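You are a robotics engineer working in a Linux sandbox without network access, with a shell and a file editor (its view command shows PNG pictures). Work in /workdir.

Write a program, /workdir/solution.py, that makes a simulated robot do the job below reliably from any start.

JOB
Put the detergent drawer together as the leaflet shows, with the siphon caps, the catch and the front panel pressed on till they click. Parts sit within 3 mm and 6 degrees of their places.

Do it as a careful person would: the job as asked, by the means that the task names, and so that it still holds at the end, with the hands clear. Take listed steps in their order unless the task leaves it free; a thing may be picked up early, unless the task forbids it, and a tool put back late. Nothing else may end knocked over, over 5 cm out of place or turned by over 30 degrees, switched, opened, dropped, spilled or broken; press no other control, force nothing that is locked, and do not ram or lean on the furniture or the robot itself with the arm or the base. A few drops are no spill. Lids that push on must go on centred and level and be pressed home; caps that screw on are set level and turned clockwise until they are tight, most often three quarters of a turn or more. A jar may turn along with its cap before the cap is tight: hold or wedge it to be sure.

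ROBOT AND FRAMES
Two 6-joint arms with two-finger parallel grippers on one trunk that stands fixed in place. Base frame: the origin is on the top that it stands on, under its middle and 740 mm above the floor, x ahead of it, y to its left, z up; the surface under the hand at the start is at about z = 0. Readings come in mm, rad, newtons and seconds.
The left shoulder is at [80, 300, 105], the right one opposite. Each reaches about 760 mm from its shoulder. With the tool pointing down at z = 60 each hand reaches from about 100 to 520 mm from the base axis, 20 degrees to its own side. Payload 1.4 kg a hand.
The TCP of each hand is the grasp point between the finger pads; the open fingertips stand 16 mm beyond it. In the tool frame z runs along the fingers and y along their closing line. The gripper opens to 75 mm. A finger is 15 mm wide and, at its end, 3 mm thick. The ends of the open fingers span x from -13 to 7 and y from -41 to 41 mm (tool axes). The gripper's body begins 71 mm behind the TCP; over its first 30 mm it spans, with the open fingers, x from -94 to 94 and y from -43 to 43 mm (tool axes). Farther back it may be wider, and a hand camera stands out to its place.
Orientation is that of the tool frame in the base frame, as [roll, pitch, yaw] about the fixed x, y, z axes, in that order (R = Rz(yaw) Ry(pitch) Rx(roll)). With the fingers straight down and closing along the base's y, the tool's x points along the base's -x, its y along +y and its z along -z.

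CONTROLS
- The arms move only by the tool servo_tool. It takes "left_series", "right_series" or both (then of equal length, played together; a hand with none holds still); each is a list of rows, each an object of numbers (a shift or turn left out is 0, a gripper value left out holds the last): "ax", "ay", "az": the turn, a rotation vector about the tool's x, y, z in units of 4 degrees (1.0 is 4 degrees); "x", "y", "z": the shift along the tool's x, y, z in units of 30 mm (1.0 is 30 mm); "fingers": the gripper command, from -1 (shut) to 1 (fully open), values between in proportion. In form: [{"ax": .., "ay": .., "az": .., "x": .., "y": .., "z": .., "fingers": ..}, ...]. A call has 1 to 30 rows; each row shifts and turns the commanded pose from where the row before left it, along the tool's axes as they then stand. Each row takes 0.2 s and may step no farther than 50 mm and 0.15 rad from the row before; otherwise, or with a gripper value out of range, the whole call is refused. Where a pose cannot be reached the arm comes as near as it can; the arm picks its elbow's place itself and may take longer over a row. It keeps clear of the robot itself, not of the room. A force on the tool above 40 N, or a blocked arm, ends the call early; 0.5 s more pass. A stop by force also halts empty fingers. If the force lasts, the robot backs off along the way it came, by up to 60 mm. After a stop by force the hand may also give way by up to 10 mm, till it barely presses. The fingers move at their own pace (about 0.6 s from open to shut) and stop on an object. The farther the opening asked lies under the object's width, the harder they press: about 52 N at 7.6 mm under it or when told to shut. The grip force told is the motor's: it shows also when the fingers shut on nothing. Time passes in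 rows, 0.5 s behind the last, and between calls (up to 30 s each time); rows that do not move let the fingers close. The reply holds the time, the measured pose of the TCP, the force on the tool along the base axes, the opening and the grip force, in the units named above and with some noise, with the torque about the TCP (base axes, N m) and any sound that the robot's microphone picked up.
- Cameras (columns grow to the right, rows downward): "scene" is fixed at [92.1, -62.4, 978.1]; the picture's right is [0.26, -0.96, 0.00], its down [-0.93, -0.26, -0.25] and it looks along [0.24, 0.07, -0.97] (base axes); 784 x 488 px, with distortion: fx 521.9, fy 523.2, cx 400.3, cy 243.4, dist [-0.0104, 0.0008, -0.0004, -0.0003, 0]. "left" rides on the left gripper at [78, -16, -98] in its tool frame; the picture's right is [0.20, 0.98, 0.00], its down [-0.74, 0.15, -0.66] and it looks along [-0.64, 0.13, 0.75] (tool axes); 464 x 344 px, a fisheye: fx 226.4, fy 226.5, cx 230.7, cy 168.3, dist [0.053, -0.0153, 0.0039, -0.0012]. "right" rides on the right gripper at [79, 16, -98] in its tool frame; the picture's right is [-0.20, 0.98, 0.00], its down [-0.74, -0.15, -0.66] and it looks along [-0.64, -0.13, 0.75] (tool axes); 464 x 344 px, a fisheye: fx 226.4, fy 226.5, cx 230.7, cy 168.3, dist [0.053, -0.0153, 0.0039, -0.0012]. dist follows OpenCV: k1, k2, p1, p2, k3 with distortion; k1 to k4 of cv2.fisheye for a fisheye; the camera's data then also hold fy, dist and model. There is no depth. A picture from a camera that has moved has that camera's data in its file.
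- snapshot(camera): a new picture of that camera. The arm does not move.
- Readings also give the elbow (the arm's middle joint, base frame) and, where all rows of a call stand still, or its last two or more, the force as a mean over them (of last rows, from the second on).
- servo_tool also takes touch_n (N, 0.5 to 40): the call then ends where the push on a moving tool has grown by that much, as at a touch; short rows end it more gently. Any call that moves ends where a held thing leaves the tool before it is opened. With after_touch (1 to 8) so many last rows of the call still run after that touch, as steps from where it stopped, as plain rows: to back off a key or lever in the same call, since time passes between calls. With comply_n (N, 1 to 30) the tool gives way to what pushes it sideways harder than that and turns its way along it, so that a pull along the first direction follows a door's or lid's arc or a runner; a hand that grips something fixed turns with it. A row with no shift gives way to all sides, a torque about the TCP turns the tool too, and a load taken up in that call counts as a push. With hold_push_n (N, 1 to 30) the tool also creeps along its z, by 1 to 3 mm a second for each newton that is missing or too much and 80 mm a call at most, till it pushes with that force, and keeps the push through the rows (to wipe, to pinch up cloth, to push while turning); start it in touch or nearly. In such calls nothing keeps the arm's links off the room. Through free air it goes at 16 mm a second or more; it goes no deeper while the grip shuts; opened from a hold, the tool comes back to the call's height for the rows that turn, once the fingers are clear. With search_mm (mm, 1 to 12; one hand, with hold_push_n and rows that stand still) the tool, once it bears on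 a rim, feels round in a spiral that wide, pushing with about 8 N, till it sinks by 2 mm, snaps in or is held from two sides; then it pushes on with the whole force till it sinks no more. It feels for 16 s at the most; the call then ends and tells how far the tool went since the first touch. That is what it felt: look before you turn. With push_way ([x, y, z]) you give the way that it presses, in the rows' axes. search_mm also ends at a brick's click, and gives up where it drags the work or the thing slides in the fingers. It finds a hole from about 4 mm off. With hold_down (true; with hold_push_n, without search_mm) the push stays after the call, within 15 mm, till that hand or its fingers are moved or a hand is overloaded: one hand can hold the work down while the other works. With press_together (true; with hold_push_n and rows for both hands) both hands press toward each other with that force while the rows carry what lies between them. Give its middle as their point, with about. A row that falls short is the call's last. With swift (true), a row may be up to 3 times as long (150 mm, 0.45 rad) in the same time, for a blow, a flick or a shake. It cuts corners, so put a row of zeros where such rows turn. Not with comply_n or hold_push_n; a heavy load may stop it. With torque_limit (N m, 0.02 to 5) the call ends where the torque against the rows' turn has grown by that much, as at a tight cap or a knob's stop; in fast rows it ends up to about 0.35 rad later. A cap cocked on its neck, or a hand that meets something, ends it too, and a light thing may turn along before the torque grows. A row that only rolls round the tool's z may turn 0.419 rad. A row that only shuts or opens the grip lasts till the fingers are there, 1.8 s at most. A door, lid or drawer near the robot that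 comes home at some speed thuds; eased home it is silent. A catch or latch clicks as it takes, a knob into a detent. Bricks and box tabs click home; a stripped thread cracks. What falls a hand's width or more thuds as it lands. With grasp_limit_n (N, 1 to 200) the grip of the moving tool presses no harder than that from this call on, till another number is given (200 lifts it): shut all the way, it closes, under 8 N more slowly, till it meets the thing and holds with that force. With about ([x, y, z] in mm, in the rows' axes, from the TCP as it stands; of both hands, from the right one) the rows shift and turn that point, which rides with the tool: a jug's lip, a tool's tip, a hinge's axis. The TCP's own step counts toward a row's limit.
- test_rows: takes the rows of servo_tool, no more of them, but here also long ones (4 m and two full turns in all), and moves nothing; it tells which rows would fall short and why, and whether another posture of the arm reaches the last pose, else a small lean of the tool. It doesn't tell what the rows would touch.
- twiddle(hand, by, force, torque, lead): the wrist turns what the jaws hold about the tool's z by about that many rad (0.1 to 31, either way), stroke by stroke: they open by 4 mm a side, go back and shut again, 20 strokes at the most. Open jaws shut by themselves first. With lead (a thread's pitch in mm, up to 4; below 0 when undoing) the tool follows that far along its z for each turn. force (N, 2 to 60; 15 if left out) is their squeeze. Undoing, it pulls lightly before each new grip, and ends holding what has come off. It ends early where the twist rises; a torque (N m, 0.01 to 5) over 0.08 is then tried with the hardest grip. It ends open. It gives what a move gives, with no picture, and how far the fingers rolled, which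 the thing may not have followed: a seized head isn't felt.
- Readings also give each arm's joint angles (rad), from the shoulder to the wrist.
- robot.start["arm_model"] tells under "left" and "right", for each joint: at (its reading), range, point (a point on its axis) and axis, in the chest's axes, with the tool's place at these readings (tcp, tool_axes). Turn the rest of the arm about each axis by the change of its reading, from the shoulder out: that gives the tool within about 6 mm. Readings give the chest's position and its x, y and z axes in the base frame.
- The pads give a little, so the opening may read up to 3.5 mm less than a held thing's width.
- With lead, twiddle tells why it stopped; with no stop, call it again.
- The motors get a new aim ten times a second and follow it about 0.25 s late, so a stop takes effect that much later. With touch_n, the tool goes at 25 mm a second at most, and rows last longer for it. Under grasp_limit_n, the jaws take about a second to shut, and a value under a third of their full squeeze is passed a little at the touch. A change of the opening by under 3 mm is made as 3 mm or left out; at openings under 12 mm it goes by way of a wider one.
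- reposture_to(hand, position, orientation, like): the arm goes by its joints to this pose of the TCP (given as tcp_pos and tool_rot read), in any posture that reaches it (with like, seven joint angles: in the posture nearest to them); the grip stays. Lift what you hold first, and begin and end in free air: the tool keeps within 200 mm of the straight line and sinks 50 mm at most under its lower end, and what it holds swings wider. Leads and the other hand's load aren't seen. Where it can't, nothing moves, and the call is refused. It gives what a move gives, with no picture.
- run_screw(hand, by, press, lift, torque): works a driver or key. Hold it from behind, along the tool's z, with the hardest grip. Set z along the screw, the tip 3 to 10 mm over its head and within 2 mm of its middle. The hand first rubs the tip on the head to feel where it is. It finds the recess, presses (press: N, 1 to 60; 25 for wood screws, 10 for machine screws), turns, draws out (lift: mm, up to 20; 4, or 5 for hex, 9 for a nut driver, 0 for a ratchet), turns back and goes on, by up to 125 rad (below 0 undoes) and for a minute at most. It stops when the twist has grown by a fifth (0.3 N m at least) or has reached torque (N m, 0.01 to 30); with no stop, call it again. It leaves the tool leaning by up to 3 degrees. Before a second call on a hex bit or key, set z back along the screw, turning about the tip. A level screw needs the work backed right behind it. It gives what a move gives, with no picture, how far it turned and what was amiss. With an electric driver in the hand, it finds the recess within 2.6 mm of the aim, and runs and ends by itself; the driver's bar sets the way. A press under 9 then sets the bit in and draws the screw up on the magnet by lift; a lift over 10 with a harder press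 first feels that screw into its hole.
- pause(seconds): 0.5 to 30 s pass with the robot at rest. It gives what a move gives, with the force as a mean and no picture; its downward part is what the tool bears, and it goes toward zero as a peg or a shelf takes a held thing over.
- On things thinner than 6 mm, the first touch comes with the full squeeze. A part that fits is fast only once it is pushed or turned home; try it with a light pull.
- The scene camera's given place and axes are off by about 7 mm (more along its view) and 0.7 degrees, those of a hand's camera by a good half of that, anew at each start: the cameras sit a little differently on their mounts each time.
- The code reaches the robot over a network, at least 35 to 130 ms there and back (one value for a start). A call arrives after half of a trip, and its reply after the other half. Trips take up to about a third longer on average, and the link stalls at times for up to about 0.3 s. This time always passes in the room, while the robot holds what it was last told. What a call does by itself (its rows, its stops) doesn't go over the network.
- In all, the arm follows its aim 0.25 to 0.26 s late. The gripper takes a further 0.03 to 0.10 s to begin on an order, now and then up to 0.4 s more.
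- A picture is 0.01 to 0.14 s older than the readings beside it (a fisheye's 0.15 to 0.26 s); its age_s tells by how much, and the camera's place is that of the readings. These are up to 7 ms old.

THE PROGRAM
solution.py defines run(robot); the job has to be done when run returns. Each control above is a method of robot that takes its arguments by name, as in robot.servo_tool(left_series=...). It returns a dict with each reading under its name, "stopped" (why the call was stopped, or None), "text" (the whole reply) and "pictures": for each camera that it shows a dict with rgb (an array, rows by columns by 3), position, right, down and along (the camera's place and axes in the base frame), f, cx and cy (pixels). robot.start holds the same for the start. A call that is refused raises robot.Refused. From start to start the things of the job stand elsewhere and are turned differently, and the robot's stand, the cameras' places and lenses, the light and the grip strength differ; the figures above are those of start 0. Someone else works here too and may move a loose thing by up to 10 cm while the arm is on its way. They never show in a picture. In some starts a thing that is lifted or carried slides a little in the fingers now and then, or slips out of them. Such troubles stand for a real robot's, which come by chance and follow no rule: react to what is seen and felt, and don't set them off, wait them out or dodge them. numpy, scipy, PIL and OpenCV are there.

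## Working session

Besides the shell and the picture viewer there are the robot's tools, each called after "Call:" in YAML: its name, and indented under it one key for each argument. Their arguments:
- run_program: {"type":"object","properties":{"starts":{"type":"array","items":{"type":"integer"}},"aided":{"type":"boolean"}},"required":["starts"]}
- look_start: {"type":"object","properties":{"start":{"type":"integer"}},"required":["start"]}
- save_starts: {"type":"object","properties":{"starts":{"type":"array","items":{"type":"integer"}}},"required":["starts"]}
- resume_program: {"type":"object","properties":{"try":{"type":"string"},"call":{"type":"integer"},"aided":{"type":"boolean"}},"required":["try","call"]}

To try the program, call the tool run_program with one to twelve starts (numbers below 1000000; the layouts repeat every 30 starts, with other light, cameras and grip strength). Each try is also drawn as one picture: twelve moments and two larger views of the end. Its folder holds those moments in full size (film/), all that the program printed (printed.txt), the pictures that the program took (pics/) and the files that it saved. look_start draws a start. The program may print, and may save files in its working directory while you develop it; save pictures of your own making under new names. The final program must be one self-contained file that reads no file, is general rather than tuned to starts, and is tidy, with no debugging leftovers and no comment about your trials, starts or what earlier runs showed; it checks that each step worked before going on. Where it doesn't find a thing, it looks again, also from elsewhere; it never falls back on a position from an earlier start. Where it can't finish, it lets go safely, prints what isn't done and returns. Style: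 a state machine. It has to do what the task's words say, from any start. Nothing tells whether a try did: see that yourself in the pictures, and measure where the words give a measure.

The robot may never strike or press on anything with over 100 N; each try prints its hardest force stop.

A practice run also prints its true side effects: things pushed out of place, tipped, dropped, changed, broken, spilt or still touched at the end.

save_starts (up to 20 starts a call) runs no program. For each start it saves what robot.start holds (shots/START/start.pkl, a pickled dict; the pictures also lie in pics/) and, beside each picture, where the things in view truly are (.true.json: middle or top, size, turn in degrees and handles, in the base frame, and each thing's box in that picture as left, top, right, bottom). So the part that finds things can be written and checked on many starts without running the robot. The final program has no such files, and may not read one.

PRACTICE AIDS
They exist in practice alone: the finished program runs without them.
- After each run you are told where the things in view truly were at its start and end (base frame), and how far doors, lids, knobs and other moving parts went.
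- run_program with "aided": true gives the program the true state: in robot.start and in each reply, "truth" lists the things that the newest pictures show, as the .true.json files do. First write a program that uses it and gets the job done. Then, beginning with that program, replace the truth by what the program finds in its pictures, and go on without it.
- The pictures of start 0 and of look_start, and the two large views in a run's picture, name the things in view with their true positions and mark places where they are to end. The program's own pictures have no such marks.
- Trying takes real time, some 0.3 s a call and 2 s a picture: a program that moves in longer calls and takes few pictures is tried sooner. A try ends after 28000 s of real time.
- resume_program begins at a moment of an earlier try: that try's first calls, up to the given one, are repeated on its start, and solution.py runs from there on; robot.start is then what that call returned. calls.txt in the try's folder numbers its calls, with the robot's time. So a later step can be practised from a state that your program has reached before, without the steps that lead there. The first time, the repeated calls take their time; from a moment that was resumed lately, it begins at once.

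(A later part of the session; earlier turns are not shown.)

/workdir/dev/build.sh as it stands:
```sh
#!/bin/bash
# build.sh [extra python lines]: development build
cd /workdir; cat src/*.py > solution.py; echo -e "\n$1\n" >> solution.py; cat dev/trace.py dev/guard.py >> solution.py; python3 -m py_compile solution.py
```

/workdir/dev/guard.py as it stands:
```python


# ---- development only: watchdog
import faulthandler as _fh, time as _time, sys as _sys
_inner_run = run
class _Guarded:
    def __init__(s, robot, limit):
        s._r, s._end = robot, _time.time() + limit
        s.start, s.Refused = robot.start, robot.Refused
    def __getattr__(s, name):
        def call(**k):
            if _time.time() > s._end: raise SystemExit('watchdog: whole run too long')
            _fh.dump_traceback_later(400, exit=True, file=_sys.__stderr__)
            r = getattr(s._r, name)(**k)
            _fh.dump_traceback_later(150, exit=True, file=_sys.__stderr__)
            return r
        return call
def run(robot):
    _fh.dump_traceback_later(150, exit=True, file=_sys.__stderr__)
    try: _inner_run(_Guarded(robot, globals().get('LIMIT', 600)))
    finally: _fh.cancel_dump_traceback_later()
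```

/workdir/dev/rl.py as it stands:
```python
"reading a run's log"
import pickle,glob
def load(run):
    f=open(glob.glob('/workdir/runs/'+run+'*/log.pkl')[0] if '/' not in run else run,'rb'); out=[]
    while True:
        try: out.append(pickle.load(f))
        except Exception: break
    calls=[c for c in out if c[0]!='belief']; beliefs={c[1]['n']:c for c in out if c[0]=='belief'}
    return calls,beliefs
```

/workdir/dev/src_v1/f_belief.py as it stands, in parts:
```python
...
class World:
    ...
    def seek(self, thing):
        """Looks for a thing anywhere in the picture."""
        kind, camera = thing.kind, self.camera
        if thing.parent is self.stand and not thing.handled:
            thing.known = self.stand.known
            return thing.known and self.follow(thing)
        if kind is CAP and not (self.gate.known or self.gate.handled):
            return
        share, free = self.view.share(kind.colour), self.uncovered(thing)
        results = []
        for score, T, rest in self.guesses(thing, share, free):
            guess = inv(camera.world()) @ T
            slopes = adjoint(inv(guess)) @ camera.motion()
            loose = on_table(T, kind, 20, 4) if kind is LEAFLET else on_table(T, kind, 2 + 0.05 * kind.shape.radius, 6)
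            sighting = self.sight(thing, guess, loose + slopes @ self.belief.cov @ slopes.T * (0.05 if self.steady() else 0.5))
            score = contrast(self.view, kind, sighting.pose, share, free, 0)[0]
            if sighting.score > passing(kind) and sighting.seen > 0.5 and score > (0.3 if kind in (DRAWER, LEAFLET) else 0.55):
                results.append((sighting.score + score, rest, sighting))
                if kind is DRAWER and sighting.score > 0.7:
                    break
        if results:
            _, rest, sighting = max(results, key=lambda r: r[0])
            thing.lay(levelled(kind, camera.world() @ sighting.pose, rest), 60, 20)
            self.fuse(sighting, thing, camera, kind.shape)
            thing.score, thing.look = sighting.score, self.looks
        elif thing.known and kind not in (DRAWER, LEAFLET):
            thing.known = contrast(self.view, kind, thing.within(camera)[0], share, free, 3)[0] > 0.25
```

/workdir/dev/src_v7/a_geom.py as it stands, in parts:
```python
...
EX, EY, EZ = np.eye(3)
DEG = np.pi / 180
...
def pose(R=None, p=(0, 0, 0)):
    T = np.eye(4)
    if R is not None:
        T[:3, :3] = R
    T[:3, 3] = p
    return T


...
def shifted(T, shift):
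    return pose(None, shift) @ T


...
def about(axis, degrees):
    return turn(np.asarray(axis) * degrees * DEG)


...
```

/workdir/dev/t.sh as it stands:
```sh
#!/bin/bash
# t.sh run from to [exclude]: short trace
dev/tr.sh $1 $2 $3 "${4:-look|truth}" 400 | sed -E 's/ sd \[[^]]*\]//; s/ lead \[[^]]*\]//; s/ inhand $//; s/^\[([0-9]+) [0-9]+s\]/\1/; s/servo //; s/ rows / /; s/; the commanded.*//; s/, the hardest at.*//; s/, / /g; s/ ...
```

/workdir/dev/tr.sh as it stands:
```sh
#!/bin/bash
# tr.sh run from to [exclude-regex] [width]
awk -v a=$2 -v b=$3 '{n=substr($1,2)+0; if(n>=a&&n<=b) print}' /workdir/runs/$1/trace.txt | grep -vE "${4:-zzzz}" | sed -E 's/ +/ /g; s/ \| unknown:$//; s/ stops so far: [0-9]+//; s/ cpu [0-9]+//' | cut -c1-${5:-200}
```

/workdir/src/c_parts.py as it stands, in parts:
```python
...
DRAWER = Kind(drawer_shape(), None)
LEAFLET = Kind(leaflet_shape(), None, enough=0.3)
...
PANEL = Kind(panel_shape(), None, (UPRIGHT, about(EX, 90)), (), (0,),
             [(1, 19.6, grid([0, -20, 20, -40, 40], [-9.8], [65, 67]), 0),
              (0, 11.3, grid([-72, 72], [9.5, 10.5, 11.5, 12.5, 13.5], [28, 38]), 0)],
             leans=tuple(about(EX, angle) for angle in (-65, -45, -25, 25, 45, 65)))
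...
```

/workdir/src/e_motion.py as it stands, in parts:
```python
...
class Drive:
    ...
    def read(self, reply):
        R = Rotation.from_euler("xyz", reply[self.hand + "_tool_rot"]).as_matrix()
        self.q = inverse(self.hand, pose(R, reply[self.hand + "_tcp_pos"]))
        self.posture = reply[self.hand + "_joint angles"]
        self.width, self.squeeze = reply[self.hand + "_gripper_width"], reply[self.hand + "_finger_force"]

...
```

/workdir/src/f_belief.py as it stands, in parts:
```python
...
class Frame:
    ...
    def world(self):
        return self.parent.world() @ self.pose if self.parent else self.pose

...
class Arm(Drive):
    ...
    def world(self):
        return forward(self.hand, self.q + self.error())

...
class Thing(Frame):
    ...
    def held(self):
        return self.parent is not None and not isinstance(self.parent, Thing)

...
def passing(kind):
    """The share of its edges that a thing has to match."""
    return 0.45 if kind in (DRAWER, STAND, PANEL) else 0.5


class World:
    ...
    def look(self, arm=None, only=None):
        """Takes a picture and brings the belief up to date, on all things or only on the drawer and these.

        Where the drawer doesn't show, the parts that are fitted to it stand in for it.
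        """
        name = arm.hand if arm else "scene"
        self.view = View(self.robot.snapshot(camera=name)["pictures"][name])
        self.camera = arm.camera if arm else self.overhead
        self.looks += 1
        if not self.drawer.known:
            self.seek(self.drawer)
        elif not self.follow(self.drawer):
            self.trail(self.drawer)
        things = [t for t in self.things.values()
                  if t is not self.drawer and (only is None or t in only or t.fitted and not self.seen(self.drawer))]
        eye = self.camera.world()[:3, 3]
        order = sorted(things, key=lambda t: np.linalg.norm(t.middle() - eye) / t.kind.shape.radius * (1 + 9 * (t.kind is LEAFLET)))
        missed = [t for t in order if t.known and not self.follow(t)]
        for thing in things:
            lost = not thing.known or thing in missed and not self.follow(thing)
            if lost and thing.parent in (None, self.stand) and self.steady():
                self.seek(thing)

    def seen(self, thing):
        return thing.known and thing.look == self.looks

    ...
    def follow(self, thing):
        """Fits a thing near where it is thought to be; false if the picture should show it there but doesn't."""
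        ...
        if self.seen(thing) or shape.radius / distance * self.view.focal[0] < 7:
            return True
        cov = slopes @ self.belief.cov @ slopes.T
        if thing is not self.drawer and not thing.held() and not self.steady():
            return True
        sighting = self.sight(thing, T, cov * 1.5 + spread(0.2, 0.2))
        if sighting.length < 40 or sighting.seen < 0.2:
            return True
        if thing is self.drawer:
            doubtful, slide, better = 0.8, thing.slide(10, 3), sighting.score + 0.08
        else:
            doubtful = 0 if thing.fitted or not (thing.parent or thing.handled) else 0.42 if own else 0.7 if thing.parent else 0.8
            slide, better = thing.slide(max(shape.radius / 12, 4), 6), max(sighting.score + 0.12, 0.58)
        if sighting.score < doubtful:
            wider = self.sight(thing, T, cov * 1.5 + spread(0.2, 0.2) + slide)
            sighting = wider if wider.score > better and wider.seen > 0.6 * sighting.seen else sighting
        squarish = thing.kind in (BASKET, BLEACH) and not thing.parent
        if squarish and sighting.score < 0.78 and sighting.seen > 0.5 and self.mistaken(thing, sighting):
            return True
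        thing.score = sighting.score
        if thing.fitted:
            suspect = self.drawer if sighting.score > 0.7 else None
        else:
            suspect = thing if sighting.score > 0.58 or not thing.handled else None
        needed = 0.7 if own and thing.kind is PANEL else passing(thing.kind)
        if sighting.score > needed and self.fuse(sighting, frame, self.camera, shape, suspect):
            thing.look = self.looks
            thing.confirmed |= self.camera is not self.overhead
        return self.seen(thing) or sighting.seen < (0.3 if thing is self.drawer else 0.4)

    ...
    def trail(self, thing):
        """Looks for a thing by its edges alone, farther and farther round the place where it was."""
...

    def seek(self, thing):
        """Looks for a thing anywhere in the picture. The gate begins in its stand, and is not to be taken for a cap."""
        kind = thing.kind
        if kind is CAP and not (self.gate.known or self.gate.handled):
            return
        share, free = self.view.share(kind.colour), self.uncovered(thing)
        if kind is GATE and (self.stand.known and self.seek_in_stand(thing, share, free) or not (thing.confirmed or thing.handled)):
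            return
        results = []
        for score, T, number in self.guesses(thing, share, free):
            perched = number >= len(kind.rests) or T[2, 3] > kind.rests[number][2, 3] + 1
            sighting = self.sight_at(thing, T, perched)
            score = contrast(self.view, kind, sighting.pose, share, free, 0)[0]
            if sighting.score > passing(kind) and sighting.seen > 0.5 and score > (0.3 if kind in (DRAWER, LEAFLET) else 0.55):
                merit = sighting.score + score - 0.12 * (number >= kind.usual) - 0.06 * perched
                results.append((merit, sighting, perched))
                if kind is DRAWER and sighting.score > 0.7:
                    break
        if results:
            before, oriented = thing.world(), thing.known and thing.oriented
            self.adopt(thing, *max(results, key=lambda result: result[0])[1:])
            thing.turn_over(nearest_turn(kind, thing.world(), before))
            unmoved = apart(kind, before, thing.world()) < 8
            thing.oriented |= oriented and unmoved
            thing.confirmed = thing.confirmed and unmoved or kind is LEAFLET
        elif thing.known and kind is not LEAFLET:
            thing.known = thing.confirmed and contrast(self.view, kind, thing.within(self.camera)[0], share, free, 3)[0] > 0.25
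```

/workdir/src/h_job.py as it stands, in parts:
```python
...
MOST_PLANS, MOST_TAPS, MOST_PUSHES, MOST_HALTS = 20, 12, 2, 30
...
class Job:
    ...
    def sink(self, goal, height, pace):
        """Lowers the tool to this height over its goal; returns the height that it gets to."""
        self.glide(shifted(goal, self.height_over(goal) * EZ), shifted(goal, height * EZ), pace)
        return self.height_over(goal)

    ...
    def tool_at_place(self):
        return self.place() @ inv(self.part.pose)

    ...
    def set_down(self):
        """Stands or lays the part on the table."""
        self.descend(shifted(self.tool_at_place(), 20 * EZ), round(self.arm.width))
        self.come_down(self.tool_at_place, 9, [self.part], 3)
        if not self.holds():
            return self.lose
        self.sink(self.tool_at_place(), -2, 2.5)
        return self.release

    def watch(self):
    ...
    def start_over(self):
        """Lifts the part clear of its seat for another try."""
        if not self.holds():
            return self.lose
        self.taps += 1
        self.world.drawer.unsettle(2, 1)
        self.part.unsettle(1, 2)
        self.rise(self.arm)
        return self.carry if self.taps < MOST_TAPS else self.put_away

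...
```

```bash
cd /workdir; cp -r src dev/src_v8; python3 - <<'EOF'
def sub(p,a,b):
    s=open(p).read(); assert s.count(a)==1,(p,a,s.count(a)); open(p,'w').write(s.replace(a,b))
p='src/f_belief.py'
sub(p,'''        if not self.drawer.known:
            self.seek(self.drawer)
        elif not self.follow(self.drawer):
            self.trail(self.drawer)
        things =''','''        self.see_drawer()
        things =''')
sub(p,'''    def seen(self, thing):
''','''    def see_drawer(self):
        """Follows the drawer; where it fits badly, looks for a better fit, turned any way or shifted."""
        drawer = self.drawer
        missed = drawer.known and not self.follow(drawer)
        if not drawer.known or missed or self.seen(drawer) and drawer.score < 0.6:
            self.seek(drawer, 0.7 * drawer.known)
        if missed and not self.seen(drawer):
            self.trail(drawer)

    def seen(self, thing):
''')
sub(p,'''        if thing is self.drawer:
            doubtful, slide, better = 0.8,''','''        sure = 0.28 if thing.held() and thing.kind.colour and not own else 0.58
        if thing is self.drawer:
            doubtful, slide, better = 0.8,''')
sub(p,"max(sighting.score + 0.12, 0.58)\n","max(sighting.score + 0.12, sure)\n")
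sub(p,"suspect = thing if sighting.score > 0.58 or","suspect = thing if sighting.score > sure or")
sub(p,"needed = 0.7 if own and thing.kind is PANEL else passing(thing.kind)","needed = 0.7 if own and thing.kind is PANEL else min(passing(thing.kind), sure)")
sub(p,"    def seek(self, thing):","    def seek(self, thing, least=0):")
sub(p,"if sighting.score > passing(kind) and sighting.seen > 0.5 and","if sighting.score > max(passing(kind), least) and sighting.seen > 0.5 and")
sub(p,"        elif thing.known and kind is not LEAFLET:","        elif thing.known and kind not in (DRAWER, LEAFLET):")
p='src/h_job.py'
sub(p,'''        """Stands or lays the part on the table."""''','''        """Stands or lays the part on the table, unless it meets something on the way."""''')
sub(p,'''        self.sink(self.tool_at_place(), -2, 2.5)
        return self.release
''','''        if self.sink(self.tool_at_place(), -2, 2.5) > 6 and self.taps < MOST_TAPS:
            self.taps += 3
            return self.start_over
        return self.release
''')
sub(p,'''        """Lifts the part clear of its seat for another try."""''','''        """Lifts the part clear for another try at its seat, or at another place on the table."""''')
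sub(p,"return self.carry if self.taps < MOST_TAPS else self.put_away","return self.carry if self.final and self.taps < MOST_TAPS else self.put_away")
EOF
cat dev/surv.py; cat dev/mksurv.py
```

```text
"replays the survey of logged runs with the current source"
from lib import *
from rl import load
for p in sorted(glob.glob('surveys/%s.pkl'%(sys.argv[1] if len(sys.argv)>1 else '*'))):
    C,B=load(p)
    class R:
        start=C[0][2]; n=0
        def __getattr__(s,name):
            def call(**k):
                s.n+=1; assert C[s.n][0]==name; return C[s.n][2]
            return call
    J=Job(R()); W=J.world; t0=time.time(); hist={n:'' for n in W.things}; look=W.look
    def look1(*a):
        look(*a)
        for n,t in W.things.items(): hist[n]+='*' if W.seen(t) else '-' if t.known else '.'
    W.look=look1; J.survey()
    TR=[x for n in B for x in C[n][2].get('truth',[])]; bias=W.drawer.middle()-next(x['centre'] for x in TR if x['name']=='detergent drawer'); out=[]
    for n,t in W.things.items():
        c=[x for x in TR if x['name']==NAMES.get(n,n)]
        d=min([np.linalg.norm((t.middle()-bias-x['centre'])[:2]) for x in c] or [0])
        if not t.known or d>12 and t.kind is not LEAFLET or not getattr(t,'confirmed',True): out.append('%s:%s %s'%(n,'%.0f'%d if t.known else '?',hist[n]))
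    print(p[-7:-4],'%.0fs'%(time.time()-t0),'drawer',hist['drawer'],'panel',hist['panel'],'gate',hist['gate'],'|',*out,flush=True)
import sys,glob,pickle
for d in sorted(sum([glob.glob('/workdir/runs/%s/log.pkl'%p) for p in sys.argv[1:]],[])):
    f=open(d,'rb'); out=open('/workdir/dev/surveys/%s.pkl'%d.split('/')[-2],'wb'); n=0
    while n<=12:
        c=pickle.load(f); pickle.dump(c,out); n+=c[0]!='belief'
```

```bash
cd /workdir/dev; python3 mksurv.py '027_*' '028_*'; python3 - <<'EOF'
s=open('surv.py').read()
s=s.replace("        look(*a)\n","        look(*a)\n        if FLIP and W.looks==1 and W.drawer.known: W.drawer.pose=W.drawer.pose@pose(about(EZ,180)); W.drawer.look=0\n")
s=s.replace("from rl import load\n","from rl import load\nFLIP=len(sys.argv)>2\n")
s=s.replace("    print(p[-7:-4]","    T=W.drawer.world(); dy=(np.arctan2(T[1,0],T[0,0])/DEG-next(x['yaw'] for x in TR if x['name']=='detergent drawer')+180)%360-180\n    if abs(dy)>5: out.append('DRAWER YAW %.0f'%dy)\n    print(p[-7:-4]")
open('surv.py','w').write(s)
EOF
(timeout 570 python3 surv.py '02[78]*' > /tmp/s1.txt 2>&1 & timeout 570 python3 surv.py '02[78]*' flip > /tmp/s2.txt 2>&1; wait); cut -c1-170 /tmp/s1.txt; echo; cut -c1-170 /tmp/s2.txt
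```

```text
180 17s drawer ****** panel .***-* gate ***-** |
181 19s drawer ****** panel ****-* gate ***--* |
182 15s drawer ****** panel ****-* gate ****-* |
183 21s drawer ****** panel ****-* gate ***-** |
184 13s drawer ****** panel ****-* gate ****-* | basket:13 **--**
185 16s drawer ****** panel ****-* gate ***-*- |
186 22s drawer ****** panel *-**-* gate ****-* |
187 18s drawer .***** panel ..**-* gate .***-* | softener cup:12 .***** gate:14 .***-*
188 16s drawer ***-** panel .***** gate *-*--* | second cap:7 *---.*
189 17s drawer .****- panel .***** gate .*--** |
190 17s drawer ****** panel ...*-* gate ***-** | panel:1 ...*-*
191 15s drawer ****** panel ****-* gate .**--- |
192 13s drawer ****** panel *-**-* gate *****- |
193 22s drawer ****** panel ****** gate **---* |
194 18s drawer ****** panel **-*-* gate ***-** |
195 14s drawer ****** panel *-**-* gate .***-- |
196 12s drawer ****** panel *-**-* gate ****** |
197 16s drawer .***** panel ...*-* gate .**-** | panel:1 ...*-*
198 14s drawer *****- panel ****-* gate ***-** | first cap:4 **--**
199 13s drawer *****- panel ****-* gate .**--* |
200 18s drawer ****** panel ****-* gate ****-* |
201 16s drawer *****- panel .***** gate ***-** |
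202 14s drawer ****** panel ****-* gate ***-** |
203 17s drawer ****** panel ..**-* gate ***--* |

180 17s drawer -***** panel .***-* gate ***-** |
181 23s drawer -***** panel ****-* gate ***--* |
182 16s drawer -***** panel ****-* gate ****-- |
183 23s drawer -***** panel ****-* gate ***-** |
184 14s drawer -***** panel ****-* gate ****-* | basket:13 **--**
185 17s drawer -***** panel ****-* gate ***-*- |
186 23s drawer -***** panel *-**-* gate ****-* |
187 19s drawer .***** panel ..**-* gate .***-* | softener cup:12 .***** gate:14 .***-*
188 18s drawer -**-** panel .***** gate *-*--* | second cap:7 *---.*
189 19s drawer .****- panel .***** gate .*--** |
190 19s drawer -***** panel ...*-* gate ***-** | panel:1 ...*-*
191 15s drawer -***** panel ****-* gate .**--- |
192 15s drawer -***** panel *-**-* gate *****- |
193 22s drawer -***** panel ****** gate **---* |
194 19s drawer -***** panel **-*-* gate ***-** |
195 14s drawer -***** panel *-**-* gate .***-- |
196 14s drawer -***** panel *-**-* gate ****** |
197 15s drawer .***** panel ...*-* gate .**-** | panel:1 ...*-*
198 15s drawer -****- panel ****-* gate ***-** | first cap:4 **--**
199 14s drawer -****- panel ****-* gate .**--* |
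200 20s drawer -***** panel ****-* gate ****-* |
201 15s drawer -****- panel .***** gate ***-** |
202 12s drawer -***** panel ****-* gate ***-** |
203 15s drawer -***** panel ..**-* gate ***--* |
```

```bash
cd /workdir; dev/build.sh "LIMIT=3600\nOVERLAYS=True"; cd dev; timeout 500 python3 smoke.py 0 2>&1 | tail -2
```

```text
[194 0s] finish second cap cpu 18
[196 0s] plans/taps panel:3/3 catch:1/0 gate:1/0 basket:1/0 bleach:1/0 softener:1/0 first:1/0 second:2/0
```

Call:
run_program:
  starts: [204,205,206,207,208,209,210,211,212,213,214,215]
  aided: true

```text
start 204: the program ran to its end; ended at 692 s after 363 calls; force stops 0; side effects: none; picture: runs/029_start204/film.png
truly, at the start (base frame, mm): detergent drawer middle [308.0, -7.0, 23.0], turned -85.0 degrees; softener cup middle [192.0, -214.0, 28.0], turned 11.0 degrees; bleach cup middle [542.0, 180.0, 28.0], turned -18.0 degrees; tablet basket middle [398.0, 329.0, 28.0], turned -175.0 degrees; liquid gate middle [398.0, -310.0, 37.0], turned -90.0 degrees; siphon cap middle [255.0, -332.0, 14.0], turned -150.0 degrees; siphon cap middle [495.0, -163.0, 34.0], turned -90.0 degrees; release catch middle [265.0, -165.0, 14.0], turned -77.0 degrees; drawer front panel middle [365.0, 193.0, 15.0], turned -170.0 degrees; detergent drawer leaflet middle [704.0, -52.0, 133.0], turned -89.0 degrees
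truly, at the end (base frame, mm): detergent drawer middle [306.0, 5.0, 23.0], turned -84.0 degrees; softener cup middle [249.0, -37.0, 32.0], turned -84.0 degrees; bleach cup middle [336.0, -28.0, 32.0], turned -84.0 degrees; tablet basket middle [227.0, 27.0, 32.0], turned -84.0 degrees; liquid gate middle [367.0, 41.0, 35.0], turned -84.0 degrees; siphon cap middle [336.0, -28.0, 43.0], turned 37.0 degrees; siphon cap middle [249.0, -37.0, 43.0], turned -53.0 degrees; release catch middle [401.0, -22.0, 48.0], turned -84.0 degrees; drawer front panel middle [181.0, -7.0, 36.0], turned -84.0 degrees
[359 677s] finish second cap cpu 73
[362 692s] plans/taps panel:2/7 catch:1/1 gate:1/0 basket:1/0 bleach:1/0 softener:1/0 first:2/0 second:1/0

start 205: the program ran to its end; ended at 671 s after 375 calls; force stops 0; side effects: none; picture: runs/029_start205/film.png
truly, at the start (base frame, mm): detergent drawer middle [352.0, -15.0, 23.0], turned -90.0 degrees; softener cup middle [182.0, -195.0, 28.0], turned -122.0 degrees; bleach cup middle [401.0, 247.0, 28.0], turned 40.0 degrees; tablet basket middle [490.0, 123.0, 28.0], turned -66.0 degrees; liquid gate middle [398.0, -310.0, 37.0], turned -90.0 degrees; siphon cap middle [290.0, -192.0, 34.0], turned -69.0 degrees; siphon cap middle [534.0, -119.0, 34.0], turned -86.0 degrees; release catch middle [423.0, -145.0, 10.0], turned -116.0 degrees; drawer front panel middle [230.0, 155.0, 15.0], turned -31.0 degrees; detergent drawer leaflet middle [686.0, -7.0, 133.0], turned -90.0 degrees
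truly, at the end (base frame, mm): detergent drawer middle [358.0, -21.0, 23.0], turned -91.0 degrees; softener cup middle [295.0, -56.0, 32.0], turned -91.0 degrees; bleach cup middle [384.0, -58.0, 32.0], turned 89.0 degrees; tablet basket middle [282.0, 11.0, 32.0], turned -91.0 degrees; liquid gate middle [423.0, 8.0, 35.0], turned 88.0 degrees; siphon cap middle [295.0, -56.0, 43.0], turned -48.0 degrees; siphon cap middle [384.0, -58.0, 43.0], turned -76.0 degrees; release catch middle [449.0, -59.0, 48.0], turned -91.0 degrees; drawer front panel middle [232.0, -18.0, 36.0], turned -91.0 degrees
[371 656s] finish second cap cpu 65
[374 670s] plans/taps panel:2/3 catch:3/0 gate:1/0 basket:1/0 bleach:1/0 softener:1/0 first:1/0 second:1/0

start 206: the program ran to its end; ended at 759 s after 422 calls; force stops 0; side effects: none; picture: runs/029_start206/film.png
truly, at the start (base frame, mm): detergent drawer middle [247.0, 81.0, 23.0], turned -89.0 degrees; softener cup middle [254.0, -50.0, 28.0], turned 120.0 degrees; bleach cup middle [243.0, 465.0, 28.0], turned -148.0 degrees; tablet basket middle [482.0, 272.0, 28.0], turned 149.0 degrees; liquid gate middle [348.0, -210.0, 37.0], turned -90.0 degrees; siphon cap middle [255.0, -168.0, 14.0], turned -37.0 degrees; siphon cap middle [482.0, -18.0, 14.0], turned 69.0 degrees; release catch middle [352.0, -74.0, 14.0], turned -103.0 degrees; drawer front panel middle [335.0, 287.0, 15.0], turned 32.0 degrees; detergent drawer leaflet middle [642.0, 179.0, 133.0], turned -93.0 degrees
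truly, at the end (base frame, mm): detergent drawer middle [248.0, 86.0, 23.0], turned -89.0 degrees; softener cup middle [187.0, 49.0, 32.0], turned -89.0 degrees; bleach cup middle [275.0, 50.0, 32.0], turned 91.0 degrees; tablet basket middle [171.0, 114.0, 32.0], turned 91.0 degrees; liquid gate middle [312.0, 117.0, 35.0], turned -88.0 degrees; siphon cap middle [187.0, 49.0, 43.0], turned -70.0 degrees; siphon cap middle [275.0, 50.0, 43.0], turned 78.0 degrees; release catch middle [341.0, 52.0, 48.0], turned -90.0 degrees; drawer front panel middle [122.0, 83.0, 36.0], turned -89.0 degrees
[144 271s] push catch cpu 43
[418 743s] finish second cap cpu 90
[421 759s] plans/taps panel:4/3 catch:1/0 gate:1/0 basket:1/0 bleach:1/1 softener:1/0 first:2/0 second:2/0

start 207: the program ran to its end; ended at 812 s after 448 calls; force stops 0; side effects: none; picture: runs/029_start207/film.png
truly, at the start (base frame, mm): detergent drawer middle [360.0, 0.0, 23.0], turned -90.0 degrees; softener cup middle [182.0, -138.0, 28.0], turned -100.0 degrees; bleach cup middle [463.0, 207.0, 28.0], turned 106.0 degrees; tablet basket middle [564.0, 325.0, 28.0], turned -90.0 degrees; liquid gate middle [398.0, -310.0, 37.0], turned -90.0 degrees; siphon cap middle [276.0, -193.0, 34.0], turned -100.0 degrees; siphon cap middle [360.0, -235.0, 14.0], turned -174.0 degrees; release catch middle [371.0, -125.0, 10.0], turned -90.0 degrees; drawer front panel middle [286.0, 171.0, 15.0], turned -14.0 degrees; detergent drawer leaflet middle [617.0, -96.0, 133.0], turned -93.0 degrees
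truly, at the end (base frame, mm): detergent drawer middle [369.0, -2.0, 23.0], turned -89.0 degrees; softener cup middle [308.0, -39.0, 32.0], turned -89.0 degrees; bleach cup middle [397.0, -38.0, 32.0], turned 91.0 degrees; tablet basket middle [292.0, 26.0, 32.0], turned -89.0 degrees; liquid gate middle [433.0, 29.0, 35.0], turned -89.0 degrees; siphon cap middle [308.0, -39.0, 43.0], turned 42.0 degrees; siphon cap middle [397.0, -38.0, 43.0], turned 128.0 degrees; release catch middle [462.0, -36.0, 48.0], turned -88.0 degrees; drawer front panel middle [244.0, -5.0, 36.0], turned -89.0 degrees
[445 801s] finish second cap cpu 95
[447 812s] plans/taps panel:3/3 catch:2/2 gate:1/1 basket:1/0 bleach:1/0 softener:1/0 first:3/0 second:1/0

start 208: the program ran to its end; ended at 807 s after 457 calls; force stops 0; side effects: none; picture: runs/029_start208/film.png
truly, at the start (base frame, mm): detergent drawer middle [369.0, 101.0, 23.0], turned -89.0 degrees; softener cup middle [204.0, -209.0, 28.0], turned 126.0 degrees; bleach cup middle [490.0, -39.0, 28.0], turned -122.0 degrees; tablet basket middle [350.0, 423.0, 28.0], turned 80.0 degrees; liquid gate middle [398.0, -210.0, 37.0], turned -90.0 degrees; siphon cap middle [323.0, -72.0, 34.0], turned -114.0 degrees; siphon cap middle [527.0, -138.0, 14.0], turned -88.0 degrees; release catch middle [402.0, -66.0, 14.0], turned -74.0 degrees; drawer front panel middle [225.0, 272.0, 15.0], turned -1.0 degrees; detergent drawer leaflet middle [709.0, 30.0, 133.0], turned -89.0 degrees
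truly, at the end (base frame, mm): detergent drawer middle [373.0, 102.0, 23.0], turned -89.0 degrees; softener cup middle [312.0, 65.0, 32.0], turned -89.0 degrees; bleach cup middle [401.0, 66.0, 32.0], turned -89.0 degrees; tablet basket middle [296.0, 131.0, 32.0], turned -89.0 degrees; liquid gate middle [438.0, 133.0, 35.0], turned -89.0 degrees; siphon cap middle [312.0, 65.0, 43.0], turned -94.0 degrees; siphon cap middle [401.0, 66.0, 43.0], turned -121.0 degrees; release catch middle [466.0, 67.0, 48.0], turned -89.0 degrees; drawer front panel middle [248.0, 101.0, 36.0], turned -89.0 degrees
halted: left arm: stopped in row 7 (left hand): the held thing left the tool; the commanded pose is now the measured one
[24 58s] recover panel cpu 14
[24 58s] lose panel cpu 14
[25 59s] search panel cpu 14
[453 791s] finish second cap cpu 107
[456 807s] plans/taps panel:4/3 catch:1/0 gate:1/0 basket:1/0 bleach:1/0 softener:1/0 first:3/1 second:1/0

start 209: the program ran to its end; ended at 706 s after 401 calls; force stops 0; side effects: none; picture: runs/029_start209/film.png
truly, at the start (base frame, mm): detergent drawer middle [353.0, -11.0, 23.0], turned -88.0 degrees; softener cup middle [164.0, -338.0, 28.0], turned 90.0 degrees; bleach cup middle [253.0, 266.0, 28.0], turned -123.0 degrees; tablet basket middle [363.0, 248.0, 28.0], turned -125.0 degrees; liquid gate middle [398.0, -310.0, 37.0], turned -90.0 degrees; siphon cap middle [198.0, -240.0, 34.0], turned -114.0 degrees; siphon cap middle [464.0, -161.0, 34.0], turned -65.0 degrees; release catch middle [372.0, -180.0, 14.0], turned -73.0 degrees; drawer front panel middle [269.0, 121.0, 15.0], turned 4.0 degrees; detergent drawer leaflet middle [619.0, -76.0, 133.0], turned -84.0 degrees
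truly, at the end (base frame, mm): detergent drawer middle [356.0, -9.0, 23.0], turned -88.0 degrees; softener cup middle [295.0, -47.0, 32.0], turned -88.0 degrees; bleach cup middle [384.0, -45.0, 32.0], turned -89.0 degrees; tablet basket middle [278.0, 19.0, 32.0], turned 92.0 degrees; liquid gate middle [421.0, 22.0, 35.0], turned 92.0 degrees; siphon cap middle [384.0, -45.0, 43.0], turned 112.0 degrees; siphon cap middle [295.0, -47.0, 43.0], turned -49.0 degrees; release catch middle [449.0, -43.0, 48.0], turned 92.0 degrees; drawer front panel middle [231.0, -13.0, 36.0], turned -88.0 degrees
[244 433s] search bleach cup cpu 44
[398 695s] finish second cap cpu 61
[400 706s] plans/taps panel:3/3 catch:1/2 gate:1/0 basket:1/0 bleach:5/0 softener:1/0 first:1/0 second:1/0

start 210: the program ran to its end; ended at 655 s after 366 calls; force stops 0; side effects: none; picture: runs/029_start210/film.png
truly, at the start (base frame, mm): detergent drawer middle [278.0, 41.0, 23.0], turned -73.0 degrees; softener cup middle [57.0, -114.0, 28.0], turned -145.0 degrees; bleach cup middle [472.0, -24.0, 28.0], turned -19.0 degrees; tablet basket middle [310.0, 374.0, 28.0], turned 64.0 degrees; liquid gate middle [348.0, -260.0, 37.0], turned -90.0 degrees; siphon cap middle [241.0, -213.0, 34.0], turned -108.0 degrees; siphon cap middle [347.0, -171.0, 14.0], turned -56.0 degrees; release catch middle [316.0, -101.0, 14.0], turned -91.0 degrees; drawer front panel middle [234.0, 243.0, 15.0], turned 159.0 degrees; detergent drawer leaflet middle [654.0, 38.0, 133.0], turned -93.0 degrees
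truly, at the end (base frame, mm): detergent drawer middle [282.0, 45.0, 23.0], turned -72.0 degrees; softener cup middle [234.0, -8.0, 32.0], turned -72.0 degrees; bleach cup middle [319.0, 18.0, 32.0], turned -72.0 degrees; tablet basket middle [200.0, 51.0, 32.0], turned -73.0 degrees; liquid gate middle [335.0, 93.0, 35.0], turned -72.0 degrees; siphon cap middle [234.0, -8.0, 43.0], turned 65.0 degrees; siphon cap middle [319.0, 18.0, 43.0], turned -163.0 degrees; release catch middle [381.0, 38.0, 48.0], turned -73.0 degrees; drawer front panel middle [162.0, 7.0, 36.0], turned -72.0 degrees
[363 645s] finish second cap cpu 57
[365 655s] plans/taps panel:4/3 catch:1/0 gate:1/0 basket:1/0 bleach:1/0 softener:1/0 first:2/0 second:1/0

start 211: the program ran to its end; ended at 923 s after 506 calls; force stops 0; side effects: none; picture: runs/029_start211/film.png
truly, at the start (base frame, mm): detergent drawer middle [372.0, 3.0, 23.0], turned -93.0 degrees; softener cup middle [132.0, -94.0, 28.0], turned 139.0 degrees; bleach cup middle [442.0, 161.0, 28.0], turned -57.0 degrees; tablet basket middle [549.0, 34.0, 28.0], turned 9.0 degrees; liquid gate middle [398.0, -310.0, 37.0], turned -90.0 degrees; siphon cap middle [333.0, -229.0, 14.0], turned 23.0 degrees; siphon cap middle [541.0, -116.0, 14.0], turned 125.0 degrees; release catch middle [335.0, -110.0, 14.0], turned -61.0 degrees; drawer front panel middle [304.0, 233.0, 15.0], turned 94.0 degrees; detergent drawer leaflet middle [708.0, 37.0, 133.0], turned -88.0 degrees
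truly, at the end (base frame, mm): detergent drawer middle [379.0, 1.0, 23.0], turned -93.0 degrees; softener cup middle [316.0, -33.0, 32.0], turned 87.0 degrees; bleach cup middle [403.0, -36.0, 32.0], turned -93.0 degrees; tablet basket middle [304.0, 34.0, 32.0], turned -93.0 degrees; liquid gate middle [445.0, 27.0, 35.0], turned 87.0 degrees; siphon cap middle [316.0, -33.0, 43.0], turned -152.0 degrees; siphon cap middle [403.0, -36.0, 43.0], turned -111.0 degrees; release catch middle [469.0, -40.0, 48.0], turned -93.0 degrees; drawer front panel middle [253.0, 7.0, 36.0], turned -93.0 degrees
[132 249s] push catch cpu 31
[150 287s] push catch cpu 31
[502 907s] finish second cap cpu 107
[505 922s] plans/taps panel:3/3 catch:1/0 gate:1/0 basket:1/0 bleach:1/0 softener:1/0 first:3/1 second:4/1

start 212: the program ran to its end; ended at 777 s after 427 calls; force stops 0; side effects: none; picture: runs/029_start212/film.png
truly, at the start (base frame, mm): detergent drawer middle [342.0, 124.0, 23.0], turned -90.0 degrees; softener cup middle [526.0, 73.0, 28.0], turned -152.0 degrees; bleach cup middle [358.0, 366.0, 28.0], turned -31.0 degrees; tablet basket middle [486.0, 383.0, 28.0], turned 35.0 degrees; liquid gate middle [398.0, -160.0, 37.0], turned -90.0 degrees; siphon cap middle [205.0, -109.0, 14.0], turned -62.0 degrees; siphon cap middle [434.0, -57.0, 14.0], turned 10.0 degrees; release catch middle [424.0, 6.0, 10.0], turned 12.0 degrees; drawer front panel middle [224.0, 270.0, 15.0], turned -2.0 degrees; detergent drawer leaflet middle [696.0, 153.0, 133.0], turned -92.0 degrees
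truly, at the end (base frame, mm): detergent drawer middle [348.0, 128.0, 23.0], turned -91.0 degrees; softener cup middle [286.0, 93.0, 32.0], turned 90.0 degrees; bleach cup middle [374.0, 92.0, 32.0], turned -91.0 degrees; tablet basket middle [271.0, 158.0, 32.0], turned 89.0 degrees; liquid gate middle [413.0, 156.0, 35.0], turned -90.0 degrees; siphon cap middle [374.0, 92.0, 43.0], turned -177.0 degrees; siphon cap middle [286.0, 93.0, 43.0], turned -155.0 degrees; release catch middle [439.0, 91.0, 48.0], turned 90.0 degrees; drawer front panel middle [222.0, 129.0, 36.0], turned -91.0 degrees
[423 762s] finish second cap cpu 89
[426 776s] plans/taps panel:3/3 catch:3/0 gate:1/0 basket:1/0 bleach:1/0 softener:1/0 first:2/0 second:2/0

start 213: the program ran to its end; ended at 759 s after 432 calls; force stops 0; side effects: none; picture: runs/029_start213/film.png
truly, at the start (base frame, mm): detergent drawer middle [310.0, 14.0, 23.0], turned -71.0 degrees; softener cup middle [300.0, -149.0, 28.0], turned 117.0 degrees; bleach cup middle [341.0, 259.0, 28.0], turned -72.0 degrees; tablet basket middle [531.0, 207.0, 28.0], turned -55.0 degrees; liquid gate middle [398.0, -310.0, 37.0], turned -90.0 degrees; siphon cap middle [160.0, -153.0, 14.0], turned -93.0 degrees; siphon cap middle [529.0, -91.0, 14.0], turned 30.0 degrees; release catch middle [527.0, -4.0, 14.0], turned -83.0 degrees; drawer front panel middle [246.0, 224.0, 15.0], turned 92.0 degrees; detergent drawer leaflet middle [712.0, -42.0, 133.0], turned -90.0 degrees
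truly, at the end (base frame, mm): detergent drawer middle [309.0, 19.0, 23.0], turned -71.0 degrees; softener cup middle [264.0, -36.0, 32.0], turned 109.0 degrees; bleach cup middle [346.0, -6.0, 32.0], turned -71.0 degrees; tablet basket middle [227.0, 21.0, 32.0], turned -70.0 degrees; liquid gate middle [361.0, 69.0, 35.0], turned 109.0 degrees; siphon cap middle [346.0, -6.0, 43.0], turned 173.0 degrees; siphon cap middle [264.0, -36.0, 43.0], turned -57.0 degrees; release catch middle [408.0, 15.0, 48.0], turned -71.0 degrees; drawer front panel middle [191.0, -23.0, 36.0], turned -71.0 degrees
[428 744s] finish second cap cpu 76
[431 759s] plans/taps panel:3/3 catch:1/0 gate:1/0 basket:1/0 bleach:1/0 softener:1/0 first:3/0 second:2/0

start 214: the program ran to its end; ended at 801 s after 484 calls; force stops 0; side effects: none; picture: runs/029_start214/film.png
truly, at the start (base frame, mm): detergent drawer middle [347.0, 60.0, 23.0], turned -98.0 degrees; softener cup middle [161.0, -123.0, 28.0], turned -139.0 degrees; bleach cup middle [464.0, 238.0, 28.0], turned -18.0 degrees; tablet basket middle [556.0, 384.0, 28.0], turned -63.0 degrees; liquid gate middle [398.0, -210.0, 37.0], turned -90.0 degrees; siphon cap middle [323.0, -177.0, 14.0], turned -158.0 degrees; siphon cap middle [463.0, -141.0, 34.0], turned -79.0 degrees; release catch middle [510.0, -20.0, 10.0], turned -162.0 degrees; drawer front panel middle [266.0, 211.0, 15.0], turned 6.0 degrees; detergent drawer leaflet middle [670.0, 53.0, 133.0], turned -83.0 degrees
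truly, at the end (base frame, mm): detergent drawer middle [353.0, 70.0, 23.0], turned -95.0 degrees; softener cup middle [289.0, 40.0, 32.0], turned -96.0 degrees; bleach cup middle [377.0, 31.0, 32.0], turned -95.0 degrees; tablet basket middle [281.0, 106.0, 32.0], turned -96.0 degrees; liquid gate middle [421.0, 93.0, 35.0], turned -95.0 degrees; siphon cap middle [377.0, 31.0, 43.0], turned -136.0 degrees; siphon cap middle [289.0, 40.0, 43.0], turned -32.0 degrees; release catch middle [442.0, 25.0, 48.0], turned -94.0 degrees; drawer front panel middle [228.0, 82.0, 36.0], turned -95.0 degrees
halted: right arm: stopped in row 3 (right hand): the arm was blocked; the commanded pose is now the measured one
[217 367s] recover catch cpu 44
[480 786s] finish second cap cpu 84
[483 801s] plans/taps panel:3/3 catch:2/7 gate:1/0 basket:1/0 bleach:1/0 softener:1/0 first:2/0 second:1/0

start 215: the program ran to its end; ended at 657 s after 364 calls; force stops 0; side effects: none; picture: runs/029_start215/film.png
truly, at the start (base frame, mm): detergent drawer middle [282.0, 110.0, 23.0], turned -90.0 degrees; softener cup middle [127.0, -23.0, 28.0], turned -55.0 degrees; bleach cup middle [338.0, 489.0, 28.0], turned 89.0 degrees; tablet basket middle [423.0, 389.0, 28.0], turned -176.0 degrees; liquid gate middle [348.0, -210.0, 37.0], turned -90.0 degrees; siphon cap middle [159.0, -104.0, 34.0], turned -115.0 degrees; siphon cap middle [276.0, -112.0, 34.0], turned -58.0 degrees; release catch middle [332.0, -90.0, 14.0], turned -70.0 degrees; drawer front panel middle [321.0, 316.0, 15.0], turned 75.0 degrees; detergent drawer leaflet middle [588.0, 32.0, 133.0], turned -85.0 degrees
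truly, at the end (base frame, mm): detergent drawer middle [290.0, 107.0, 23.0], turned -90.0 degrees; softener cup middle [229.0, 70.0, 32.0], turned 90.0 degrees; bleach cup middle [317.0, 71.0, 32.0], turned -90.0 degrees; tablet basket middle [214.0, 137.0, 32.0], turned -90.0 degrees; liquid gate middle [355.0, 137.0, 35.0], turned -90.0 degrees; siphon cap middle [317.0, 71.0, 43.0], turned 69.0 degrees; siphon cap middle [229.0, 70.0, 43.0], turned 89.0 degrees; release catch middle [382.0, 71.0, 48.0], turned 90.0 degrees; drawer front panel middle [165.0, 107.0, 36.0], turned -90.0 degrees
[360 644s] finish second cap cpu 70
[363 657s] plans/taps panel:3/3 catch:1/0 gate:1/0 basket:1/0 bleach:2/0 softener:1/1 first:1/0 second:1/0
```

```bash
cd /workdir; for r in runs/02[789]_*; do echo -n "${r: -3}:$(grep -c 'heard: .*snap' $r/trace.txt) "; done; echo; grep -h "heard" runs/029_*/trace.txt | sed -E 's/.*heard/heard/' | sort | uniq -c; dev/t.sh 029_start211 118 168 | grep -v "glide short"; dev/t.sh 029_start214 208 224 | grep -v "glide short"
```

```text
180:4 181:4 182:4 183:4 184:4 185:4 186:4 187:4 188:3 189:4 190:4 191:4 192:4 193:4 194:4 195:4 196:4 197:4 198:4 199:4 200:4 201:0 202:4 203:4 204:4 205:4 206:4 207:4 208:4 209:4 210:4 211:4 212:4 213:4 214:4 215:4 
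     45 heard: snap
      2 heard: snap stops so far: 1
      1 heard: snap stops so far: 1 stopped in row 3 (right hand): the arm was blocked; the commanded pose is now the measured one
118 off 0.67 [-0.4 -0.49 13.44] [-0.17 0.2 -0.1 ] inhand [2.44 0.25 -1.26 -0.12 -0.53 0.27]
119 r 5 [466.8 -31.6 77.3] F [10.3 7.7 2.4] w 19.0 52.7 
119 sink to 4.0 got 4.8
119 lower catch
120 r 4 [466.9 -31.6 73.5] F [9.3 5.7 3.7] w 19.0 53.6 
120 sink to -3.0 got 1.1
120 press catch
121 r 3 [466.4 -31.7 71.5] F [7.9 3.7 10.5] w 19.0 52.4 
122 r 3 [465.8 -32.0 70.5] F [6.1 3.8 12.8] w 19.0 53.5 
123 r 3 [465.6 -32.1 69.4] F [0.0 -1.4 14.9] w 19.0 52.9 
124 r 3 [464.8 -31.9 68.3] F [3.4 0.8 20.4] w 19.0 52.9 
125 r 3 [463.6 -32.2 65.9] F [-0.4 -1.7 21.0] w 19.0 53.1 
126 r 4 [466.5 -31.9 74.2] F [-3.0 -2.8 -1.8] w 19.0 52.7 
126 release catch
127 r 3 [466.8 -32.5 74.5] F [-8.4 -5.3 -4.1] w 19.0 52.6 
129 r 2 [466.8 -32.3 74.6] F [-6.8 -5.0 -2.6] w 40.0 0.0 
130 r 8 [468.6 -31.5 113.2] F [-10.6 -6.7 -4.7] w 40.0 0.1 
131 check catch
132 checked catch taps 0 [-0.29 -0.21 1.63 -0.66 -0.34 0.13] push
132 push catch
133 l 26 [271.8 440.6 392.6] F [1.2 0.1 -4.2] w 0.0 40.9 
134 r 28 [468.4 -31.2 104.1] F [6.4 5.0 2.7] w 0.0 39.9 
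135 r 4 [469.0 -33.6 97.1] F [7.1 7.4 3.0] w 0.0 40.5 
136 r 8 [468.1 -31.6 90.8] F [8.1 5.2 2.0] w 0.0 40.8 
137 off 0.91 [-0.8 -0.1 5.07] [-0.71 0.6 -0.23]
138 r 5 [467.9 -31.8 85.9] F [7.5 6.6 2.6] w 0.0 40.4 
138 sink to -2.0 got 0.1
139 r 3 [466.0 -31.3 83.4] F [2.0 0.6 6.4] w 0.0 40.7 
140 r 3 [465.5 -30.9 81.8] F [5.3 3.3 12.7] w 0.0 40.2 
141 r 3 [464.0 -30.9 80.3] F [2.5 2.3 16.4] w 0.0 40.2 
142 r 3 [462.8 -31.4 78.7] F [1.3 1.2 19.0] w 0.0 40.7 
143 r 3 [461.2 -32.3 75.9] F [0.0 1.2 22.4] w 0.0 40.7 
144 r 3 [461.0 -32.2 73.0] F [0.7 1.3 26.6] w 0.0 40.3 
145 r 3 [460.0 -31.7 69.2] F [1.5 1.4 29.5] w 0.0 40.3 
146 r 7 [466.6 -31.0 87.1] F [-4.5 -2.2 -3.4] w 0.0 40.4 
147 r 3 [466.7 -31.0 86.8] F [-0.9 -1.7 -1.2] w 0.0 40.0 
148 r 7 [468.1 -31.2 113.6] F [-8.0 -7.2 -3.4] w 0.0 40.5 
148 check catch
149 r 21 [411.9 21.1 122.1] F [6.6 7.0 3.1] w 0.0 41.0 
150 checked catch taps 0 [0.46 -0.67 1.77 -0.85 -0.98 0.3 ] push
150 push catch
151 r 23 [472.2 -31.2 114.4] F [-4.0 -5.0 -0.9] w 0.0 41.0 
152 r 4 [468.1 -30.6 100.6] F [7.0 5.7 2.7] w 0.0 40.7 
153 r 8 [469.4 -31.3 92.6] F [8.6 7.0 3.3] w 0.0 41.0 
154 off 0.57 [0.22 0.34 6.62] [-0.36 -0.08 0.17]
155 r 6 [468.3 -31.0 85.6] F [7.6 6.3 2.9] w 0.0 40.2 
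155 sink to -2.0 got -0.3
156 r 3 [466.9 -30.4 83.0] F [4.4 4.7 8.5] w 0.0 40.7 
157 r 3 [465.8 -29.9 81.7] F [3.7 1.7 11.0] w 0.0 41.0 
158 r 3 [464.6 -30.6 80.2] F [0.2 -0.2 12.6] w 0.0 40.5 
159 r 3 [463.2 -30.5 78.7] F [2.1 1.4 18.8] w 0.0 40.6 
160 r 3 [461.7 -31.0 76.0] F [0.6 -1.1 22.0] w 0.0 40.5 
161 r 3 [460.9 -31.1 71.6] F [2.0 -0.3 25.4] w 0.0 41.0 
162 r 3 [461.4 -31.2 68.6] F [3.2 1.8 31.9] w 0.0 40.3 heard: snap
163 r 7 [467.6 -31.6 84.5] F [4.1 3.5 0.0] w 0.0 40.5 
164 r 3 [468.5 -32.3 84.1] F [2.2 1.5 1.0] w 0.0 40.6 
165 r 8 [468.2 -33.0 121.5] F [-8.4 -7.7 -5.3] w 0.0 40.6 
165 check catch
165 checked catch taps 0 [0. 0. 0. 0. 0. 0.] click accept
165 accept catch
165 next_step catch
165 plan gate
165 plan gate right w 12 pad [0. 0. 58.] -30 -30 [391. -306. 37.] final
165 reach gate
166 r 30 [399.7 -289.6 109.3] F [6.3 2.0 2.6] w 74.4 0.0 
167 r 7 [401.8 -300.4 108.2] F [4.5 1.8 1.5] w 74.4 0.0 
168 straddle gate
208 off 2.56 [-0.48 -2.47 13.43] [-0.28 0.49 -0.13] inhand [0.43 0.74 -1.85 1.62 0.85 0.97]
209 r 9 [440.8 4.9 78.8] F [-0.1 -1.0 2.5] w 29.0 48.7 
211 off 0.58 [0.51 -0.2 16.99] [-0.23 -0.21 -0.12] inhand [0.45 0.76 -1.83 1.61 1.05 0.92]
212 r 8 [440.8 5.9 66.8] F [0.7 -0.7 3.5] w 29.0 49.5 
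212 sink to 4.0 got 4.8
212 lower catch
213 r 4 [441.3 7.7 63.7] F [0.0 -1.4 4.0] w 29.0 50.0 
213 sink to -3.0 got 1.7
213 press catch
214 r 3 [441.2 6.9 61.0] F [0.2 -2.0 10.9] w 29.0 49.8 
215 r 3 [440.7 6.2 59.1] F [-1.5 -3.8 16.8] w 29.0 50.0 
216 r 3 [438.9 4.7 55.8] F [-0.2 -3.3 21.1] w 29.0 49.4 
217 r 3 [441.6 6.6 60.1] F [0.7 1.4 3.6] w 29.0 49.9 stopped in row 3 (right hand): the arm was blocked
217 recover catch
217 release catch
218 r 3 [441.8 7.2 62.2] F [-5.0 -1.9 0.2] w 29.0 49.6
220 r 2 [441.4 6.4 61.1] F [-1.1 0.1 1.9] w 49.9 0.0
221 r 11 [442.4 6.8 126.0] F [-0.3 -0.8 -3.7] w 49.9 0.0
222 check catch
222 checked catch taps 7 [0.52 -0.4 0.54 -0.66 -1.36 -0.33] click accept
222 accept catch
222 next_step catch
222 plan gate
222 plan gate right w 12 pad [0. 0. 58.] -38 -37 [407. -199. 37.] final
222 reach gate
223 l 21 [277.3 450.1 383.7] F [0.3 -2.0 -6.5] w 0.0 39.0
224 r 17 [391.6 -215.4 97.6] F [-1.5 0.9 1.2] w 74.9 0.0
```

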